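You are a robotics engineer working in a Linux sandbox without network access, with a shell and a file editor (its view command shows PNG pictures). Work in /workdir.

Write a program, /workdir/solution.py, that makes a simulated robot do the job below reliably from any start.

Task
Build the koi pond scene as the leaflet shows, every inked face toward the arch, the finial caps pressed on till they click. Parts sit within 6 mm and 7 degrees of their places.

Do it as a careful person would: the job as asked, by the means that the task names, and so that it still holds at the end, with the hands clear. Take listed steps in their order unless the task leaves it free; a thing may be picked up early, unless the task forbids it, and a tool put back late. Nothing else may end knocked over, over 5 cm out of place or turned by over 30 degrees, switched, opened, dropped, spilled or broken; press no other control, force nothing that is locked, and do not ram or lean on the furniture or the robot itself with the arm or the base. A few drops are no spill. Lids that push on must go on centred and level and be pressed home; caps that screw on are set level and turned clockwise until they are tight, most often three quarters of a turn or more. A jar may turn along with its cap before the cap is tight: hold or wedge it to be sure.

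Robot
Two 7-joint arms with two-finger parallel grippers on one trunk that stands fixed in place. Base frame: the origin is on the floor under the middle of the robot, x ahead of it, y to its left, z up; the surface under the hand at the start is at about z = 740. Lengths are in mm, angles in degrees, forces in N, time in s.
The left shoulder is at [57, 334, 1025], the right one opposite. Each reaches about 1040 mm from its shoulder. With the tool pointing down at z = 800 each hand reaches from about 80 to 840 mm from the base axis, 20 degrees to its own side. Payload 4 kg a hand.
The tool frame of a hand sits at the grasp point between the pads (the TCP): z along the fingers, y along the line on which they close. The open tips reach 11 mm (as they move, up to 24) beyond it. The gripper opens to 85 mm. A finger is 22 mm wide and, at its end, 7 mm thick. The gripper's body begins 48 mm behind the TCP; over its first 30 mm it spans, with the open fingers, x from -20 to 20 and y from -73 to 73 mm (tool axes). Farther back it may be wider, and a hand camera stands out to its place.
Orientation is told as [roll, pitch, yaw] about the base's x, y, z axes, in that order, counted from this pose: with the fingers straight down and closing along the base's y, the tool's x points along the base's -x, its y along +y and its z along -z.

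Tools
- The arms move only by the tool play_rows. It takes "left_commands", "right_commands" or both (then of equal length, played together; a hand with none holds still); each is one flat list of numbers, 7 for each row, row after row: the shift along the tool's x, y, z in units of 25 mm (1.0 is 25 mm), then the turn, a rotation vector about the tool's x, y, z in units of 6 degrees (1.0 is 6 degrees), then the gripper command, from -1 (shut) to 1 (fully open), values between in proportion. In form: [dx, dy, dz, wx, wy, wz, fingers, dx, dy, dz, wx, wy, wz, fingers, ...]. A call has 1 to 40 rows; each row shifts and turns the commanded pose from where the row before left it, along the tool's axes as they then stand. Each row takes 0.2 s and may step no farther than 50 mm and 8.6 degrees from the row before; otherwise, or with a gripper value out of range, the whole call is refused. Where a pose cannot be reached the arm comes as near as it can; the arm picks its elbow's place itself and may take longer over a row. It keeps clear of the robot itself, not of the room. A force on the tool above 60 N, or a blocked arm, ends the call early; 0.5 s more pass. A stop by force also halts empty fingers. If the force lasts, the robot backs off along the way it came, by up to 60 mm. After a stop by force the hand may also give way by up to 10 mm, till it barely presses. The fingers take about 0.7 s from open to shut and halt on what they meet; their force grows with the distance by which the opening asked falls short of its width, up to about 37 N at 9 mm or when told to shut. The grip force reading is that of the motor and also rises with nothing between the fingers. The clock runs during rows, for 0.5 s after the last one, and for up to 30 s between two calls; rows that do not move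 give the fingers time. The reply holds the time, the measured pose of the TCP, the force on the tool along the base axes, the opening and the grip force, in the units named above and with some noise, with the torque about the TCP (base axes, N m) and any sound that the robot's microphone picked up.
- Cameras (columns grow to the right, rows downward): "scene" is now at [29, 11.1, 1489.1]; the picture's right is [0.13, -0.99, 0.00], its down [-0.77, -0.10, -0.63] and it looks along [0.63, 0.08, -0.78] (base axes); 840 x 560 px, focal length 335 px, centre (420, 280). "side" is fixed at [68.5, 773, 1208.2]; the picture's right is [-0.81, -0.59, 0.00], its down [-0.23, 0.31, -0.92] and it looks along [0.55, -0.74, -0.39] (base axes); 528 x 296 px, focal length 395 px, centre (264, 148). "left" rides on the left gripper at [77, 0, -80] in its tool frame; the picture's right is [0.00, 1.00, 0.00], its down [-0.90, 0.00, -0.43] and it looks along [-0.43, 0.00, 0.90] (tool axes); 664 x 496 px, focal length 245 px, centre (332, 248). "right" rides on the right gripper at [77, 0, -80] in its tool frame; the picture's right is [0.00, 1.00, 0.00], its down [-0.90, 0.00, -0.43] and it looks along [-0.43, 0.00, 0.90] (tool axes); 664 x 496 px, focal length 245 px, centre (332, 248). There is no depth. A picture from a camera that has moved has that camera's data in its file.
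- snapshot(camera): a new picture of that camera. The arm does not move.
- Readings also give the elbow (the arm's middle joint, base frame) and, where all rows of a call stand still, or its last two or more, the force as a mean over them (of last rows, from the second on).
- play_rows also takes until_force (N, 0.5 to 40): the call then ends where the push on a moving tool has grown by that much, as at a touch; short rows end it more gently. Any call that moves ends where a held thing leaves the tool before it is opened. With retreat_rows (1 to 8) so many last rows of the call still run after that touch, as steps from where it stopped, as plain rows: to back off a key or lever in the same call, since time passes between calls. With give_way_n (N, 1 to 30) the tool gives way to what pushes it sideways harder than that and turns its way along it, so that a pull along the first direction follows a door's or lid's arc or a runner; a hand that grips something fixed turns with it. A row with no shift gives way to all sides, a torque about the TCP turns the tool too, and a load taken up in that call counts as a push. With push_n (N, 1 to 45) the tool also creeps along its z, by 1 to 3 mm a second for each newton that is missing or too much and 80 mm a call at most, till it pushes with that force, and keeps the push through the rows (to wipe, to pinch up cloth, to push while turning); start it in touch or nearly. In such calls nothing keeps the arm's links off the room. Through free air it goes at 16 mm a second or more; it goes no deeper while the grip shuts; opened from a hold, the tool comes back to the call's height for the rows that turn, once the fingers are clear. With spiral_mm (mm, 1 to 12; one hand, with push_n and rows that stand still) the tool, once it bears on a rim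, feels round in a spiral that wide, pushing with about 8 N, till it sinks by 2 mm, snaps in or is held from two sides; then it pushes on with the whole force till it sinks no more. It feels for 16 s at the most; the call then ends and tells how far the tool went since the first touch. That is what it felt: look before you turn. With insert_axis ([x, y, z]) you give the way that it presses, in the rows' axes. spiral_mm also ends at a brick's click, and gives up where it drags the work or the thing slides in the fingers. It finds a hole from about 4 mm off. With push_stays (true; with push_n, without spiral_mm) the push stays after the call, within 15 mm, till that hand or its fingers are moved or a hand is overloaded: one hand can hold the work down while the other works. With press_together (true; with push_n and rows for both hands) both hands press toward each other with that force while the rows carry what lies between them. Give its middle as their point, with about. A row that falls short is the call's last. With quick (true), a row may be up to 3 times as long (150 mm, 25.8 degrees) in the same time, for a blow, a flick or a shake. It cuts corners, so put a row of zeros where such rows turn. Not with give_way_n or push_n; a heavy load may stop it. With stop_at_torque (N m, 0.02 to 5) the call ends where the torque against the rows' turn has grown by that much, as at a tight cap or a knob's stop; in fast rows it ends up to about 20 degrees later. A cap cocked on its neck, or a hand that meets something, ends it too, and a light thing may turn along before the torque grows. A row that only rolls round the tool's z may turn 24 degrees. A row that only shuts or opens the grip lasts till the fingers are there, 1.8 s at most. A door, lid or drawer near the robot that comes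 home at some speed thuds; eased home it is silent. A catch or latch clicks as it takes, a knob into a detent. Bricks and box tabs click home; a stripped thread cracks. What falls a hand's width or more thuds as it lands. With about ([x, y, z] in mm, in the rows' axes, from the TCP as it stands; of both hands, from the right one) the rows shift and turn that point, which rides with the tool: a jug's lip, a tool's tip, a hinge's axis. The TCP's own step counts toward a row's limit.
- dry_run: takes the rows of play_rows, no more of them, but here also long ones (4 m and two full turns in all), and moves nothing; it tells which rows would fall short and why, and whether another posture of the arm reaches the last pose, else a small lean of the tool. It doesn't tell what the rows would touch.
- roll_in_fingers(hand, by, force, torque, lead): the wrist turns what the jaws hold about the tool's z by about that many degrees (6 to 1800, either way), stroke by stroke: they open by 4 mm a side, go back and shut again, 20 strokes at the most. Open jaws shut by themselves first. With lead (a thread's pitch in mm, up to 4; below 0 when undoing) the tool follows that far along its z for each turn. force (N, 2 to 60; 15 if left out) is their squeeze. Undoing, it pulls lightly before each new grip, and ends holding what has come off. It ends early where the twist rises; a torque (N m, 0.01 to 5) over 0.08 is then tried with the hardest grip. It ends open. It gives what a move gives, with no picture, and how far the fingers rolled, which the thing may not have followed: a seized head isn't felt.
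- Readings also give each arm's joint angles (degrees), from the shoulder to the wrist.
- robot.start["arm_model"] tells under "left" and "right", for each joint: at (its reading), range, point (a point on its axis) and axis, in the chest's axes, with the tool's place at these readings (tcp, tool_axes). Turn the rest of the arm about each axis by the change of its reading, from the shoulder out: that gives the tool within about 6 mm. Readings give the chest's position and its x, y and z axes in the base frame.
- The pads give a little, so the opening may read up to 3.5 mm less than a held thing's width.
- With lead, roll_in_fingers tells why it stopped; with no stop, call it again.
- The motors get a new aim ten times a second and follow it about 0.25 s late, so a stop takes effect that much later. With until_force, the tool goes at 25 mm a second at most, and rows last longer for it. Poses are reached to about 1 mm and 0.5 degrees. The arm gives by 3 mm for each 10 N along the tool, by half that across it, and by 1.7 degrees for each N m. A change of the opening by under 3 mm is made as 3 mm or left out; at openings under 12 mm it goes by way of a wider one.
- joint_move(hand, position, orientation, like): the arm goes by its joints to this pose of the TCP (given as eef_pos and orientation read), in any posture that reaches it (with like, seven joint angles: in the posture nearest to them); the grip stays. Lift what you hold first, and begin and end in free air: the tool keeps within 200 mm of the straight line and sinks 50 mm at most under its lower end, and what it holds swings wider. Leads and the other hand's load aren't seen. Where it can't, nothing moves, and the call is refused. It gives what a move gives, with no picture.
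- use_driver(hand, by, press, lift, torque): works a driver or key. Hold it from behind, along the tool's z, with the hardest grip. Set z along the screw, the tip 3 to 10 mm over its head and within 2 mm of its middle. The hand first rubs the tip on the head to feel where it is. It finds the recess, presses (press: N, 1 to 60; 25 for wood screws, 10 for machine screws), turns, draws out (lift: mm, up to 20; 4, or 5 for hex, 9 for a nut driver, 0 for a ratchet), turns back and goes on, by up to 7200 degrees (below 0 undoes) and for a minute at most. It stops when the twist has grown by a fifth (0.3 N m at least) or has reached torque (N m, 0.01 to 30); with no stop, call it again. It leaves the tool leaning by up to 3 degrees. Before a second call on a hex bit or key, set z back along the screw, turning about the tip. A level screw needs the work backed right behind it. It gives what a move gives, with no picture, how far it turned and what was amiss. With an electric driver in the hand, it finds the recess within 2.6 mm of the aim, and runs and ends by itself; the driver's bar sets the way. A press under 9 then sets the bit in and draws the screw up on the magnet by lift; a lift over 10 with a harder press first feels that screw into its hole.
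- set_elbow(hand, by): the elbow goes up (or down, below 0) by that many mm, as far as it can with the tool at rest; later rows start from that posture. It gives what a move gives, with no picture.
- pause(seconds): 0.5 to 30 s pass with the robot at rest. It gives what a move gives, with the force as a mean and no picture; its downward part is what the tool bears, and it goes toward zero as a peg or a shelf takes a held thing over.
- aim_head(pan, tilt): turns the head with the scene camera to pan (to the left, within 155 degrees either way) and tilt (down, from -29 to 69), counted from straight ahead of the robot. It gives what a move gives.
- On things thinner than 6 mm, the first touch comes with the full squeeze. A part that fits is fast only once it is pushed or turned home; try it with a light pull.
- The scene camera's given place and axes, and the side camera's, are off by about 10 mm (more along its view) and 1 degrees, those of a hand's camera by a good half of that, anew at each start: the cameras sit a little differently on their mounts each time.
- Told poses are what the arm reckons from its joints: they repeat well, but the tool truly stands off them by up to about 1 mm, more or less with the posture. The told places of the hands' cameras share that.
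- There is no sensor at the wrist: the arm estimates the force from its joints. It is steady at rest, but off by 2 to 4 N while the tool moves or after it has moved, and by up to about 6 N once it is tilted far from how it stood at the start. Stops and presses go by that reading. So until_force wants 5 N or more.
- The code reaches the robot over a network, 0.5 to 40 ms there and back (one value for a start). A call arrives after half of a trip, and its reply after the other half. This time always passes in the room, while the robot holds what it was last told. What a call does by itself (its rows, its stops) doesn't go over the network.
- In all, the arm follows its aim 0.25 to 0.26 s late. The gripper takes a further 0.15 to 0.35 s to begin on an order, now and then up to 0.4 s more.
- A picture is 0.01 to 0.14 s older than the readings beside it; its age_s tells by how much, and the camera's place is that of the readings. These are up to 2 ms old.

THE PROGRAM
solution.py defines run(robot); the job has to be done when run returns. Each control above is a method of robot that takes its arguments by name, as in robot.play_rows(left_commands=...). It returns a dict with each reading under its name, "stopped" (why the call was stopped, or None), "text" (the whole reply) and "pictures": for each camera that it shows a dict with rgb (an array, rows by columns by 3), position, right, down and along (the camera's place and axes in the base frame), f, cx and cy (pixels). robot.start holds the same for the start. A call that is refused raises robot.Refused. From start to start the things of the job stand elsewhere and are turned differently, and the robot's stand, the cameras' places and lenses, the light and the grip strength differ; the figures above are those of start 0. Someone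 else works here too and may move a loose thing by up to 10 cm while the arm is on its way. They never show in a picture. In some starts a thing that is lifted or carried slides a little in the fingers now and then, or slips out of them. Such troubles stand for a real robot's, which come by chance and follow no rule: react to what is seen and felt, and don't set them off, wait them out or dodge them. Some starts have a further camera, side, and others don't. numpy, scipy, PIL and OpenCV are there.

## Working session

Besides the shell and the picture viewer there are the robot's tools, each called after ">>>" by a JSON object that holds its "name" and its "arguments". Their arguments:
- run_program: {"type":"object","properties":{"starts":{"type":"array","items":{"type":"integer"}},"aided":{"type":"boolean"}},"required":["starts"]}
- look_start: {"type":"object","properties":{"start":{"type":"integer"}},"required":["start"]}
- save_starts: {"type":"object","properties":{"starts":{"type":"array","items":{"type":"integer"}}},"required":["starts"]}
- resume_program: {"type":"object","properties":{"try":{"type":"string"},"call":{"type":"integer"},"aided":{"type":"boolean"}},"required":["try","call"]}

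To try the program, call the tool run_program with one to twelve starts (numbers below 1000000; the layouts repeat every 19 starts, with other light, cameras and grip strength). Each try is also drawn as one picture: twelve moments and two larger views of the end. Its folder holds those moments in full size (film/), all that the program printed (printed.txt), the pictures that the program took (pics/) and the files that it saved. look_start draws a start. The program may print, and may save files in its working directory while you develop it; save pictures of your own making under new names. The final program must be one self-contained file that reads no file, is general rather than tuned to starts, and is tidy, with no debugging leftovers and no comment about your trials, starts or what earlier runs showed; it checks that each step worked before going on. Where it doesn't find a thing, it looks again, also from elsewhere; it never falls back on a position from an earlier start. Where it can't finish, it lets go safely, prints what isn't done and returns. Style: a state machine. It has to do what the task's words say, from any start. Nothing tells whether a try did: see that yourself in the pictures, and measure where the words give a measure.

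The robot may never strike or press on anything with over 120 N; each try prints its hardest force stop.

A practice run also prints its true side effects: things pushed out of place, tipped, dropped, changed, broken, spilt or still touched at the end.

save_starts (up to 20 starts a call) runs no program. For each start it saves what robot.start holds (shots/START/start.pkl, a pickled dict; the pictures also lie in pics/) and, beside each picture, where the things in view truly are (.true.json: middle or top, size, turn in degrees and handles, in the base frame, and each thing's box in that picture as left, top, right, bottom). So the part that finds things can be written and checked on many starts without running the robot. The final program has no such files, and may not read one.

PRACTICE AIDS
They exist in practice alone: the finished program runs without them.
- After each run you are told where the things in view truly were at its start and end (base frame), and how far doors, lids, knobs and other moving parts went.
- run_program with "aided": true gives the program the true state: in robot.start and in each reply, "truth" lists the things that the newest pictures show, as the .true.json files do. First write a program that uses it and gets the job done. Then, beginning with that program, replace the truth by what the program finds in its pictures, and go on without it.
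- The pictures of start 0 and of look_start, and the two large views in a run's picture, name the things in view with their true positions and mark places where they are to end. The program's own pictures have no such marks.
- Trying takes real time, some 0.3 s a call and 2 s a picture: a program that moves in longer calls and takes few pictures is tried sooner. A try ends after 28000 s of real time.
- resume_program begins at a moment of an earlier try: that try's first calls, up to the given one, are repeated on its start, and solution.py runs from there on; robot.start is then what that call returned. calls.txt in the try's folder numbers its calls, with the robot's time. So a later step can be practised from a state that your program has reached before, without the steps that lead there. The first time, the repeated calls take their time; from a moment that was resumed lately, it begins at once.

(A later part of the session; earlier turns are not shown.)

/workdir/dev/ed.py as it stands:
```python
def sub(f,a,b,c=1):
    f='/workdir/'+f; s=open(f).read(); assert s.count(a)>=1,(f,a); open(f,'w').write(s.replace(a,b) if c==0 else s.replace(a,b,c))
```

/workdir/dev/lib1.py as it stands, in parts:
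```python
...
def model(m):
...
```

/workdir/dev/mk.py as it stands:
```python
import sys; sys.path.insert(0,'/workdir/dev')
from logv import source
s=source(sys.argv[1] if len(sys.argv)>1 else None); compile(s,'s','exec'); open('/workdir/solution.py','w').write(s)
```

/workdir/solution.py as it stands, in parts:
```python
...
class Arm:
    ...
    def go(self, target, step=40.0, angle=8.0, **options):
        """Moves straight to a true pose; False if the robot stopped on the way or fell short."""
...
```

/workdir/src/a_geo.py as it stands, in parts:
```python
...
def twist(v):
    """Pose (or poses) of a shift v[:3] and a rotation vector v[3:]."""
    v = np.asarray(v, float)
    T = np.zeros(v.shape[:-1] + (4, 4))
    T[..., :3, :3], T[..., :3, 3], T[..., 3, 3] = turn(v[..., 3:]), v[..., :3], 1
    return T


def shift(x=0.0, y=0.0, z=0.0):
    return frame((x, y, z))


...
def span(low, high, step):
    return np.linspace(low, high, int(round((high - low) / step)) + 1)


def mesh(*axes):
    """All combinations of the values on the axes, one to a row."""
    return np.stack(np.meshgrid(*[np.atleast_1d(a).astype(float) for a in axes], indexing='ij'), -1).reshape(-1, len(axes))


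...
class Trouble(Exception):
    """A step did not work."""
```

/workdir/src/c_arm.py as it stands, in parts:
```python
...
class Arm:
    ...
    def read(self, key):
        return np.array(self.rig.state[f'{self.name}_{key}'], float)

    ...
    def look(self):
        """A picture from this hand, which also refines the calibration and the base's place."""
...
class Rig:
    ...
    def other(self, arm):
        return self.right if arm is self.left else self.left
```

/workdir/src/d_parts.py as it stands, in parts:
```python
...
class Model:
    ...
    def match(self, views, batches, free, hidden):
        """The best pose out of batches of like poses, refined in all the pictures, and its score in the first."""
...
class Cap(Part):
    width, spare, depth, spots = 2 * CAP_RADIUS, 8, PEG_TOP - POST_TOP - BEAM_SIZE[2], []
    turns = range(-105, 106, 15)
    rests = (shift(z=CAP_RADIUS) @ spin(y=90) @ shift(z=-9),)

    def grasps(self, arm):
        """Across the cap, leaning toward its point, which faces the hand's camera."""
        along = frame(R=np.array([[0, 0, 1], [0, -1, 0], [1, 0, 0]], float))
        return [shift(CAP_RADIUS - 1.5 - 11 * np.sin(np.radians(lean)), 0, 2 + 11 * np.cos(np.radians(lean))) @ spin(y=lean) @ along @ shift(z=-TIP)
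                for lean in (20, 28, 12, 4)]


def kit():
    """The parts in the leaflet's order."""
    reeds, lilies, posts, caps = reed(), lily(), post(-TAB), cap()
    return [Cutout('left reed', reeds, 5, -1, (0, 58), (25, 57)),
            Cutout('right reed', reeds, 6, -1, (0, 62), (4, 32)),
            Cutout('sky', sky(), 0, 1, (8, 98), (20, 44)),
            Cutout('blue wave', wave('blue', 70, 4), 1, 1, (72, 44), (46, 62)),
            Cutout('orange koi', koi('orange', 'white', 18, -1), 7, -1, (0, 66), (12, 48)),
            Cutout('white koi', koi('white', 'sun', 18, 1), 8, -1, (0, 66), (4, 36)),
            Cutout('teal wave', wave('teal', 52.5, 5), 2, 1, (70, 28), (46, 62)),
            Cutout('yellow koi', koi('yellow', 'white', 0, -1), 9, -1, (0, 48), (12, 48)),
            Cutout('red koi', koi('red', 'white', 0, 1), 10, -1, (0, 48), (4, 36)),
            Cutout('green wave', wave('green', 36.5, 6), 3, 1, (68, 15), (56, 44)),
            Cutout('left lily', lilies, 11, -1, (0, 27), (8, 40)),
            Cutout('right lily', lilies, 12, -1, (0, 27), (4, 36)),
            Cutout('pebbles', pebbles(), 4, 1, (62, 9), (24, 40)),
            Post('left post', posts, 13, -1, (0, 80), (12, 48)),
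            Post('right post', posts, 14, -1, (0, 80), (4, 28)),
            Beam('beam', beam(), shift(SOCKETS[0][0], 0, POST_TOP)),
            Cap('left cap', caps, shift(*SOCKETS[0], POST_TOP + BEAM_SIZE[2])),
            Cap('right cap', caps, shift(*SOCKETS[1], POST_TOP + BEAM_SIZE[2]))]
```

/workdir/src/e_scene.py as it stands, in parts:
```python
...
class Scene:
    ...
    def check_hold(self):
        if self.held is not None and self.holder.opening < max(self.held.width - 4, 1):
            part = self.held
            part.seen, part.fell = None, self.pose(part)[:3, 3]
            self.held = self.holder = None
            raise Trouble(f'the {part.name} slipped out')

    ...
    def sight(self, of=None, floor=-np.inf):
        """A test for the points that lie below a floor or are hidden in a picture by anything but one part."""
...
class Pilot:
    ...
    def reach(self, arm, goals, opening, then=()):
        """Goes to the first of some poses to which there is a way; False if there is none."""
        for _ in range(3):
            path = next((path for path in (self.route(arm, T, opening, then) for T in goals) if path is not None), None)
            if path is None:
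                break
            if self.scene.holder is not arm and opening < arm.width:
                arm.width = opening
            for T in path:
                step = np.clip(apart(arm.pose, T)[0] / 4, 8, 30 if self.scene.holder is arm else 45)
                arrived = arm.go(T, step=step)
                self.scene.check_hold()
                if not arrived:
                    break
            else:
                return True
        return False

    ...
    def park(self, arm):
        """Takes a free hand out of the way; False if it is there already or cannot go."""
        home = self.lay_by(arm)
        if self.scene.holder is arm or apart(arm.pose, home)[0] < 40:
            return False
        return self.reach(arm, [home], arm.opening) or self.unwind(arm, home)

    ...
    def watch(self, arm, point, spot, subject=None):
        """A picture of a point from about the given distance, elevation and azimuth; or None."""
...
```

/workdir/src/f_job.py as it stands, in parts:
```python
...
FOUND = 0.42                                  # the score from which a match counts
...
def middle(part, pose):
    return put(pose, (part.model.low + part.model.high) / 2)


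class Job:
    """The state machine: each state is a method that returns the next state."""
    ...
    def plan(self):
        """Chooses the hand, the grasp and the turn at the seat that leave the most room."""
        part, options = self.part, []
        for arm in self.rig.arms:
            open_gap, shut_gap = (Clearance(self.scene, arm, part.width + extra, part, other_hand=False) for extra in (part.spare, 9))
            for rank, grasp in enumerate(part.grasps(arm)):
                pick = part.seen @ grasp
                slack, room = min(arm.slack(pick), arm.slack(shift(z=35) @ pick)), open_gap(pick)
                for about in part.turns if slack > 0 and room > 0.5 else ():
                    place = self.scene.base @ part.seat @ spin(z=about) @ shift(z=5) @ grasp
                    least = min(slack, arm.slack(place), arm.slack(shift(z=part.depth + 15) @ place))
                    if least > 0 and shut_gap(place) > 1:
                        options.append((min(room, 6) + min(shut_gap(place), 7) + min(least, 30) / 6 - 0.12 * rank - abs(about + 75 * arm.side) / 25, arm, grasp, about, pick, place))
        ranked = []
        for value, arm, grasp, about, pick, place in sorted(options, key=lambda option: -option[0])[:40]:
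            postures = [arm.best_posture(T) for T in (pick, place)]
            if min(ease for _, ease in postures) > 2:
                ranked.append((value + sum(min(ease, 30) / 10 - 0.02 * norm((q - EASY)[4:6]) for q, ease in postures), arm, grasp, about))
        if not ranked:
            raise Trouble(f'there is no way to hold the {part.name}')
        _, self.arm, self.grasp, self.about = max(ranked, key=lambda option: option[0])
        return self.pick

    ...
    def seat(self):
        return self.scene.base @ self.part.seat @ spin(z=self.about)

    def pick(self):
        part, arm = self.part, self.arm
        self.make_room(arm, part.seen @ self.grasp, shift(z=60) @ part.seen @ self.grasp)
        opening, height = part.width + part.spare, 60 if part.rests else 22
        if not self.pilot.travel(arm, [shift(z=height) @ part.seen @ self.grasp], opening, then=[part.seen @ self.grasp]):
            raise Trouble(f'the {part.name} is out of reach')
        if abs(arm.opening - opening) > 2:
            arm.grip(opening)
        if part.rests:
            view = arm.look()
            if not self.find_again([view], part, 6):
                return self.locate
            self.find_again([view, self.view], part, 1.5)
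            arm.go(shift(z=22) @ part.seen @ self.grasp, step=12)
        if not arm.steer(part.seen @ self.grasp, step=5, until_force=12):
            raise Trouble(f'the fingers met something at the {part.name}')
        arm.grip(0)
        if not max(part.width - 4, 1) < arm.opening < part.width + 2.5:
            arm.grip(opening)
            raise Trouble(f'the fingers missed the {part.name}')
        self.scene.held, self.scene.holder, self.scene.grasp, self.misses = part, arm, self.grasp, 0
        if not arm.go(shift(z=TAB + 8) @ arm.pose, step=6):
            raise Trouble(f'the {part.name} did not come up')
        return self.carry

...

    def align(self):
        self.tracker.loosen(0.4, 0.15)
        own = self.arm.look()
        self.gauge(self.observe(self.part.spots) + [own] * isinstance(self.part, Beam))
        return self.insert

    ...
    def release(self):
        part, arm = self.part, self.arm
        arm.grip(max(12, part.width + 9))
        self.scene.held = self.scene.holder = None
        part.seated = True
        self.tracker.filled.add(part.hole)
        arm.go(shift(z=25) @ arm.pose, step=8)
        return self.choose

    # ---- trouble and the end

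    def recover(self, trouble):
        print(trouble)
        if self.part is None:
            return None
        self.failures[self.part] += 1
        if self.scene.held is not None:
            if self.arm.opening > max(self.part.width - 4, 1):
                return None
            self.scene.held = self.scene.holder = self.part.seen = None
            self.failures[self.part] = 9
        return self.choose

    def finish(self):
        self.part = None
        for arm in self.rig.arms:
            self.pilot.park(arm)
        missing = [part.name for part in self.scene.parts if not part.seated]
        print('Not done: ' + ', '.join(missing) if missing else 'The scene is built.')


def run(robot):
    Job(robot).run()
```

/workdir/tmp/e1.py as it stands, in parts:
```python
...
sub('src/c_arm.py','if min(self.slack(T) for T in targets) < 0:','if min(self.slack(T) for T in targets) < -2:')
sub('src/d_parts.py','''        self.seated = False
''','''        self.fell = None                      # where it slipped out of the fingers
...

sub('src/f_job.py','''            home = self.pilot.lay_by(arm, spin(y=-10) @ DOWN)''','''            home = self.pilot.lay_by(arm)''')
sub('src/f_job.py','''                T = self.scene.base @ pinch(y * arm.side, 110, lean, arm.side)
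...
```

```bash
cd /workdir; cat > tmp/e2.py <<'EOF'
from ed import sub
sub('src/d_parts.py',"1, 1, (72, 44), (46, 62))","1, 1, (75, 35), (60, 48))")
sub('src/d_parts.py',"3, 1, (68, 15), (56, 44))","3, 1, (0, 21), (2, 14))")
sub('src/d_parts.py',"(70, 28), (46, 62))","(70, 28), (54, 46))")
sub('src/f_job.py',"if least > 0 and shut_gap(place) > 1:","if least > 0 and shut_gap(place) > -2:")
s=open('/workdir/src/f_job.py').read()
a=s.index("        arm.go(shift(z=25) @ arm.pose, step=8)")
s=s[:a]+'''        arm.go(shift(z=25) @ arm.pose, step=8)
        return self.check

    def find_seated(self, view, part):
        """Where a picture shows the part at its seat, or None."""
        poses = self.scene.base @ part.seat @ twist(mesh(0, span(-3, 3, 1.5), span(0, 9, 1.5), 0, 0, 0))
        pose, score = part.model.match([view], [poses], part.play, self.scene.sight(part, self.scene.top))
        return pose if score > FOUND else None

    def check(self):
        """Makes sure that the part stands in its seat; one that stands too high is set in again."""
        part, observer = self.part, self.rig.other(self.arm) if self.part.spots else self.arm
        pose = self.find_seated(observer.look(), part)
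        for spot in (240, 40, 25 * observer.side), (240, 25, -20 * observer.side):
            if pose is None:
                view = self.pilot.watch(observer, middle(part, self.seat), spot, part)
                pose = view and self.find_seated(view, part)
        if pose is None:
            print(f'The {part.name} is not to be seen in its seat.')
        elif pose[2, 3] > self.seat[2, 3] + 4:
            part.seated, part.seen = False, pose
            raise Trouble(f'the {part.name} stands too high')
        return self.choose

    # ---- trouble and the end

    def recover(self, trouble):
        print(trouble)
        if self.part is None:
            return None
        self.failures[self.part] += 1
        if self.scene.held is not None:
            return self.carry if self.failures[self.part] < 4 else None
        if self.part.fell is not None:
            self.failures[self.part] = 9
        return self.choose

    def finish(self):
        self.part = None
        for arm in self.rig.arms:
            self.pilot.park(arm)
        missing = [part.name for part in self.scene.parts if not part.seated]
        print('Not done: ' + ', '.join(missing) if missing else 'The scene is built.')


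def run(robot):
    Job(robot).run()
'''
s=s.replace('''            raise Trouble(f'the {part.name} did not come up')
''','''            self.scene.check_hold()
            raise Trouble(f'the {part.name} did not come up')
''')
s=s.replace('''    def align(self):
''','''    def align(self):
        self.scene.check_hold()
''')
open('/workdir/src/f_job.py','w').write(s)
sub('src/d_parts.py','''    turns = range(-105, 106, 15)
''','''    play = np.array([0.5, 0.5, 3, 0, 0, 0])
    turns = range(-105, 106, 15)
''')
EOF
PYTHONPATH=dev python tmp/e2.py; cd dev; export OMP_NUM_THREADS=1 OPENBLAS_NUM_THREADS=1; (python fake.py 0,17 & python fake.py 9,3; wait); grep -c look ../tmp/f0_0/notes.txt; grep plan ../tmp/f0_0/notes.txt
```

```text
9 0 t 662 real 64 swings 2 noroute 9 | there is no way to hold the right cap | there is no way to hold the right cap | there is no way to hold the right cap | there is no way to hold the right cap | Not done: right cap | 
0 0 t 685 real 69 swings 2 noroute 3 | The scene is built. | 
3 0 t 654 real 69 swings 1 noroute 20 | there is no way to hold the right cap | there is no way to hold the right cap | there is no way to hold the right cap | there is no way to hold the right cap | Not done: right cap | 
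17 0 t 729 real 99 swings 7 noroute 25 | the left cap is out of reach | the left cap is out of reach | the left cap is out of reach | the left cap is out of reach | Not done: left cap | 
104
  72   53.4   plan right about 0 grasp [  0.   -13.07  78.13] [ 0.    0.54 -0.84] [-0.    0.84  0.54]
 105   87.9   plan right about 0 grasp [ 0.   -6.62 85.07] [ 0.    0.28 -0.96] [-0.    0.96  0.28]
 135  114.9   plan left about 0 grasp [  0.    16.21 120.55] [ 0.   -0.34 -0.94] [-0.   -0.94  0.34]
 173  155.2   plan left about 0 grasp [ 0.   95.78 47.  ] [ 0.   -0.87 -0.5 ] [-0.   -0.5   0.87]
 204  187.8   plan right about 0 grasp [ 0.   -6.62 89.07] [ 0.    0.28 -0.96] [-0.    0.96  0.28]
 240  225.3   plan right about 0 grasp [ 0.   -3.34 89.77] [ 0.    0.14 -0.99] [-0.    0.99  0.14]
 269  251.2   plan left about 0 grasp [ 0.   89.42 42.11] [ 0.   -0.81 -0.59] [-0.   -0.59  0.81]
 299  281.4   plan right about 0 grasp [ 0.   -4.99 71.48] [ 0.    0.21 -0.98] [-0.    0.98  0.21]
 336  319.8   plan right about 0 grasp [ 0.   -1.67 71.94] [ 0.    0.07 -1.  ] [-0.    1.    0.07]
 366  347.8   plan left about 0 grasp [ 0.    0.84 44.99] [ 0.   -0.03 -1.  ] [-0.   -1.    0.03]
 400  381.7   plan right about 0 grasp [ 0.   -3.34 50.77] [ 0.    0.14 -0.99] [-0.    0.99  0.14]
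 437  419.7   plan right about 0 grasp [ 0.   -1.67 50.94] [ 0.    0.07 -1.  ] [-0.    1.    0.07]
 468  448.5   plan left about 0 grasp [ 0.   71.76 30.93] [ 0.   -0.41 -0.91] [-0.   -0.91  0.41]
 502  483.0   plan right about 0 grasp [  0.    -4.99 103.48] [ 0.    0.21 -0.98] [-0.    0.98  0.21]
 539  523.6   plan right about 0 grasp [  0.    -1.67 103.94] [ 0.    0.07 -1.  ] [-0.    1.    0.07]
 576  559.5   plan right about 0 grasp [ 0.   -4.17 28.05] [ 0.    0.17 -0.98] [-0.    0.98  0.17]
 621  609.1   plan left about -75 grasp [-18.11   0.    20.55] [ 0.94  0.   -0.34] [0.34 0.   0.94]
 651  641.3   plan right about 75 grasp [-18.11   0.    20.55] [ 0.94  0.   -0.34] [0.34 0.   0.94]
```

```bash
cd /workdir; python dev/mk.py
```

```text
(no output)
```

>>> {"name": "run_program", "arguments": {"starts": [0,1]}}

```text
start 0: the program ran to its end; ended at 130 s after 126 calls; force stops 0; side effects: pond reeds0 is still touched; pond reeds1 is still touched; picture: runs/016_start0/film.png
truly, at the start (base frame, mm): sky panel middle [700.0, 355.0, 822.0], turned -90.0 degrees; reed cutout middle [700.0, -75.0, 813.0], turned -90.0 degrees; reed cutout middle [700.0, -235.0, 813.0], turned -90.0 degrees; wave panel middle [640.0, 355.0, 794.0], turned -90.0 degrees; koi cutout middle [625.0, -235.0, 801.0], turned -90.0 degrees; koi cutout middle [625.0, -65.0, 801.0], turned -90.0 degrees; wave panel middle [580.0, 355.0, 786.0], turned -90.0 degrees; koi cutout middle [625.0, -150.0, 792.0], turned -90.0 degrees; koi cutout middle [550.0, -235.0, 792.0], turned -90.0 degrees; wave panel middle [520.0, 355.0, 778.0], turned -90.0 degrees; lily cutout middle [550.0, -70.0, 782.0], turned -90.0 degrees; lily cutout middle [550.0, -150.0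, 782.0], turned -90.0 degrees; pebble panel middle [460.0, 355.0, 771.0], turned -90.0 degrees; arch post middle [700.0, -128.0, 829.0], turned -90.0 degrees; arch post middle [700.0, -182.0, 829.0], turned -90.0 degrees; arch beam middle [468.0, 100.0, 757.0], turned -90.0 degrees
truly, at the end (base frame, mm): sky panel middle [700.0, 355.0, 822.0], turned -90.0 degrees; reed cutout middle [673.0, 43.0, 844.0], turned -90.0 degrees; reed cutout middle [655.0, 56.0, 857.0], turned -28.0 degrees; wave panel middle [640.0, 355.0, 794.0], turned -90.0 degrees; koi cutout middle [625.0, -235.0, 801.0], turned -90.0 degrees; koi cutout middle [625.0, -65.0, 801.0], turned -90.0 degrees; wave panel middle [580.0, 355.0, 786.0], turned -90.0 degrees; koi cutout middle [625.0, -150.0, 792.0], turned -90.0 degrees; koi cutout middle [550.0, -235.0, 792.0], turned -90.0 degrees; wave panel middle [520.0, 355.0, 778.0], turned -90.0 degrees; lily cutout middle [550.0, -70.0, 782.0], turned -90.0 degrees; lily cutout middle [550.0, -150.0, 782.0], turned -90.0 degrees; pebble panel middle [460.0, 355.0, 771.0], turned -90.0 degrees; arch post middle [700.0, -128.0, 829.0], turned -90.0 degrees; arch post middle [700.0, -182.0, 829.0], turned -90.0 degrees; arch beam middle [468.0, 100.0, 757.0], turned -90.0 degrees
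the left reed slipped out
the right reed is not seen in the fingers
the right reed is not seen in the fingers
the right reed is not seen in the fingers
the right reed is not seen in the fingers

start 1: the program ran to its end; ended at 1122 s after 895 calls; force stops 0; side effects: pond finial1 is still touched; picture: runs/016_start1/film.png
truly, at the start (base frame, mm): sky panel middle [650.0, 305.0, 822.0], turned -90.0 degrees; reed cutout middle [650.0, -124.0, 813.0], turned -90.0 degrees; reed cutout middle [650.0, -284.0, 813.0], turned -90.0 degrees; wave panel middle [590.0, 305.0, 794.0], turned -90.0 degrees; koi cutout middle [575.0, -285.0, 801.0], turned -90.0 degrees; koi cutout middle [575.0, -115.0, 801.0], turned -90.0 degrees; wave panel middle [530.0, 305.0, 786.0], turned -90.0 degrees; koi cutout middle [575.0, -199.0, 792.0], turned -90.0 degrees; koi cutout middle [500.0, -285.0, 792.0], turned -90.0 degrees; wave panel middle [470.0, 305.0, 778.0], turned -90.0 degrees; lily cutout middle [500.0, -120.0, 782.0], turned -90.0 degrees; lily cutout middle [500.0, -200.0, 782.0], turned -90.0 degrees; pebble panel middle [410.0, 305.0, 771.0], turned -90.0 degrees; arch post middle [650.0, -178.0, 829.0], turned -90.0 degrees; arch post middle [650.0, -232.0, 829.0], turned -90.0 degrees; arch beam middle [395.0, 5.0, 757.0], turned 74.0 degrees
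truly, at the end (base frame, mm): sky panel middle [645.0, 50.0, 825.0], turned -90.0 degrees; reed cutout middle [626.0, -9.0, 816.0], turned -90.0 degrees; reed cutout middle [626.0, 111.0, 816.0], turned -91.0 degrees; wave panel middle [607.0, 50.0, 797.0], turned -90.0 degrees; koi cutout middle [588.0, 83.0, 804.0], turned -90.0 degrees; koi cutout middle [588.0, 18.0, 804.0], turned -90.0 degrees; wave panel middle [569.0, 50.0, 789.0], turned -90.0 degrees; koi cutout middle [550.0, 100.0, 795.0], turned -90.0 degrees; koi cutout middle [550.0, 0.0, 795.0], turned -90.0 degrees; wave panel middle [531.0, 50.0, 781.0], turned -90.0 degrees; lily cutout middle [512.0, 25.0, 785.0], turned -90.0 degrees; lily cutout middle [512.0, 76.0, 785.0], turned -90.0 degrees; pebble panel middle [493.0, 50.0, 774.0], turned -90.0 degrees; arch post middle [493.0, -49.0, 832.0], turned -90.0 degrees; arch post middle [493.0, 149.0, 832.0], turned -91.0 degrees; arch beam middle [493.0, 50.0, 892.0], turned 90.0 degrees
the left post stands too high
the left post stands too high
the right post stands too high
the left cap does not click
the left cap does not click
the left cap does not click
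the left cap does not click
```

```bash
cd /workdir; cut -c1-210 runs/016_start0/notes.txt | sed -n '30,200p'
```

```text
  50   51.9     match sky 1 0.80 [ 84.95 255.4   -3.     0.     0.    -0.  ]
  54   56.4   look left #12 278 300 [615.96  99.31 768.68  -0.13] err [ 1.62 -2.1   1.73] q [ -6  38 -48 124 107  35  70]
  58   59.1   look left #13 276 300 [615.95  99.37 768.54  -0.13] err [ 0.83 -1.17  1.36] q [ 16  42 -45 101  70  61  64]
  62   63.6   look left #14 263 269 [615.53  99.91 768.22  -0.06] err [-0.29  0.13  1.19] q [-37  71 -70  80  16  53  78]
  66   67.1   look left #15 292 293 [615.4  100.12 768.16  -0.05] err [-0.5   0.46  0.86] q [ -9  54 -52  70  29  65  53]
  68   70.6 LOCATE left reed  real 107
  72   73.8   look right #16 29 35 [615.45 100.23 768.15  -0.04] err [0.24 0.14 0.23] q [-24  50 -67  89  65  62 123]
  72   73.8     match reed 1 0.56 [  84.04 -334.91   -3.      0.      0.     -0.03]
  72   73.8   plan right about 0 grasp [  0.   -13.07  78.13] [ 0.    0.54 -0.84] [-0.    0.84  0.54]
  72   73.8 PICK left reed  real 113
  76   81.7     play_rows right {'until_force': 12} None [] F [-1.5, -1.6, 1.1] op 20.1 z 843.1 q [-28  73 -63  55  28  70  79]
  77   83.0     grip right 0 2.6 32.1
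  78   84.3 CARRY left reed [  27.62 -395.17   18.86   -0.22   -0.15   -0.  ] real 132
  82   90.0     play_rows right {} stopped in row 9 (right hand): the held thing left the tool; the commanded pose is now the ['heard: thud'] F [-0.3, 0.9, -0.3] op 0.0 z 939.1 q [ -4  64 -61  52  25  66  57]
  82   90.0 RECOVER left reed the left reed slipped out  real 147
  82   90.0 LOCATE right reed  real 147
  87   96.4   look right #17 211 230 [615.46 100.25 768.16  -0.03] err [0.06 0.3  0.2 ] q [  0  51 -58  78  62  65 114]
  87   96.4     match reed 1 0.59 [  88.3  -175.04   -3.      0.      0.      0.04]
  87   96.4   plan right about 0 grasp [ 0.   -6.62 85.07] [ 0.    0.28 -0.96] [-0.    0.96  0.28]
  87   96.4 PICK right reed  real 158
  92  104.3     play_rows right {'until_force': 12} None [] F [0.5, 0.4, 0.3] op 19.5 z 850.4 q [ -1  68 -52  46  34  73  59]
  93  105.8     grip right 0 3.3 32.1
  94  107.1 CARRY right reed [  29.48 -115.02   20.19    0.01    0.34    0.08] real 179
  98  111.1 ALIGN right reed [ 0.97  0.57 28.51  0.12 -0.13  0.05] real 188
 100  112.1   look right #18 277 296 [615.52 100.17 768.19  -0.06] err [0.37 0.27 0.43] q [ 11  67 -52  39  34  76  51]
 104  116.4   look left #19 259 270 [615.29 100.38 768.15  -0.02] err [ 1.08 -1.12  1.56] q [ 12  47 -48 109 102  58  58]
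 104  116.4     match reed 1 0.33 [ 56.74 -57.79  28.55   0.02   0.     0.09]
 104  116.4     match reed 1 0.38 [ 56.73 -51.42  35.49  -3.39   0.     0.09]
 104  116.4 RECOVER right reed the right reed is not seen in the fingers [-0.26  0.57 28.21  0.16  0.    0.09] real 204
 104  116.4 CARRY right reed [-0.26  0.57 28.21  0.16  0.    0.09] real 204
 107  118.6 ALIGN right reed [ 0.54 -0.07 27.99  0.06  0.    0.09] real 208
 109  119.6   look right #20 273 296 [615.27 100.26 768.15  -0.04] err [0.23 0.49 0.35] q [ 11  67 -52  40  34  76  51]
 111  120.8   look left #21 256 270 [615.28 100.36 768.16  -0.03] err [ 1.08 -1.16  1.53] q [ 12  47 -48 109 102  58  58]
 111  120.8     match reed 1 0.35 [ 57.55 -56.47  28.63   0.55   0.01   0.11]
 111  120.8     match reed 1 0.36 [ 57.55 -52.92  32.67  -4.04   0.     0.11]
 111  120.8 RECOVER right reed the right reed is not seen in the fingers [ 0.56  0.35 28.34  0.16  0.01  0.11] real 216
 111  120.8 CARRY right reed [ 0.56  0.35 28.34  0.16  0.01  0.11] real 216
 115  123.7 ALIGN right reed [ 0.56 -0.19 28.13  0.06  0.01  0.11] real 222
 117  124.7   look right #22 273 296 [615.26 100.31 768.16  -0.03] err [0.23 0.54 0.33] q [ 11  67 -51  40  34  76  51]
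 119  125.9   look left #23 259 270 [615.27 100.34 768.15  -0.02] err [ 1.08 -1.15  1.51] q [ 12  47 -48 109 102  58  58]
 119  125.9     match reed 1 0.31 [ 57.36 -58.6   28.48  -0.38   0.01   0.11]
 119  125.9     match reed 1 0.36 [ 57.35 -53.26  31.6   -4.44   0.01   0.11]
 119  125.9 RECOVER right reed the right reed is not seen in the fingers [ 0.36  0.2  28.02  0.17  0.01  0.11] real 229
 119  125.9 CARRY right reed [ 0.36  0.2  28.02  0.17  0.01  0.11] real 229
 122  128.1 ALIGN right reed [ 0.16 -0.05 28.3   0.07  0.01  0.11] real 234
 124  129.1   look right #24 271 295 [615.24 100.26 768.16  -0.06] err [0.24 0.55 0.29] q [ 11  67 -51  40  33  76  51]
 126  130.2   look left #25 257 270 [615.24 100.29 768.16  -0.04] err [ 1.07 -1.16  1.5 ] q [ 12  47 -48 109 102  58  58]
 126  130.2     match reed 1 0.35 [ 57.2  -57.55  28.52   0.54   0.02   0.13]
 126  130.2     match reed 1 0.39 [ 57.19 -53.22  32.4   -3.85   0.01   0.13]
 126  130.2 RECOVER right reed the right reed is not seen in the fingers [ 0.2   0.18 28.29  0.17  0.02  0.13] real 240
```

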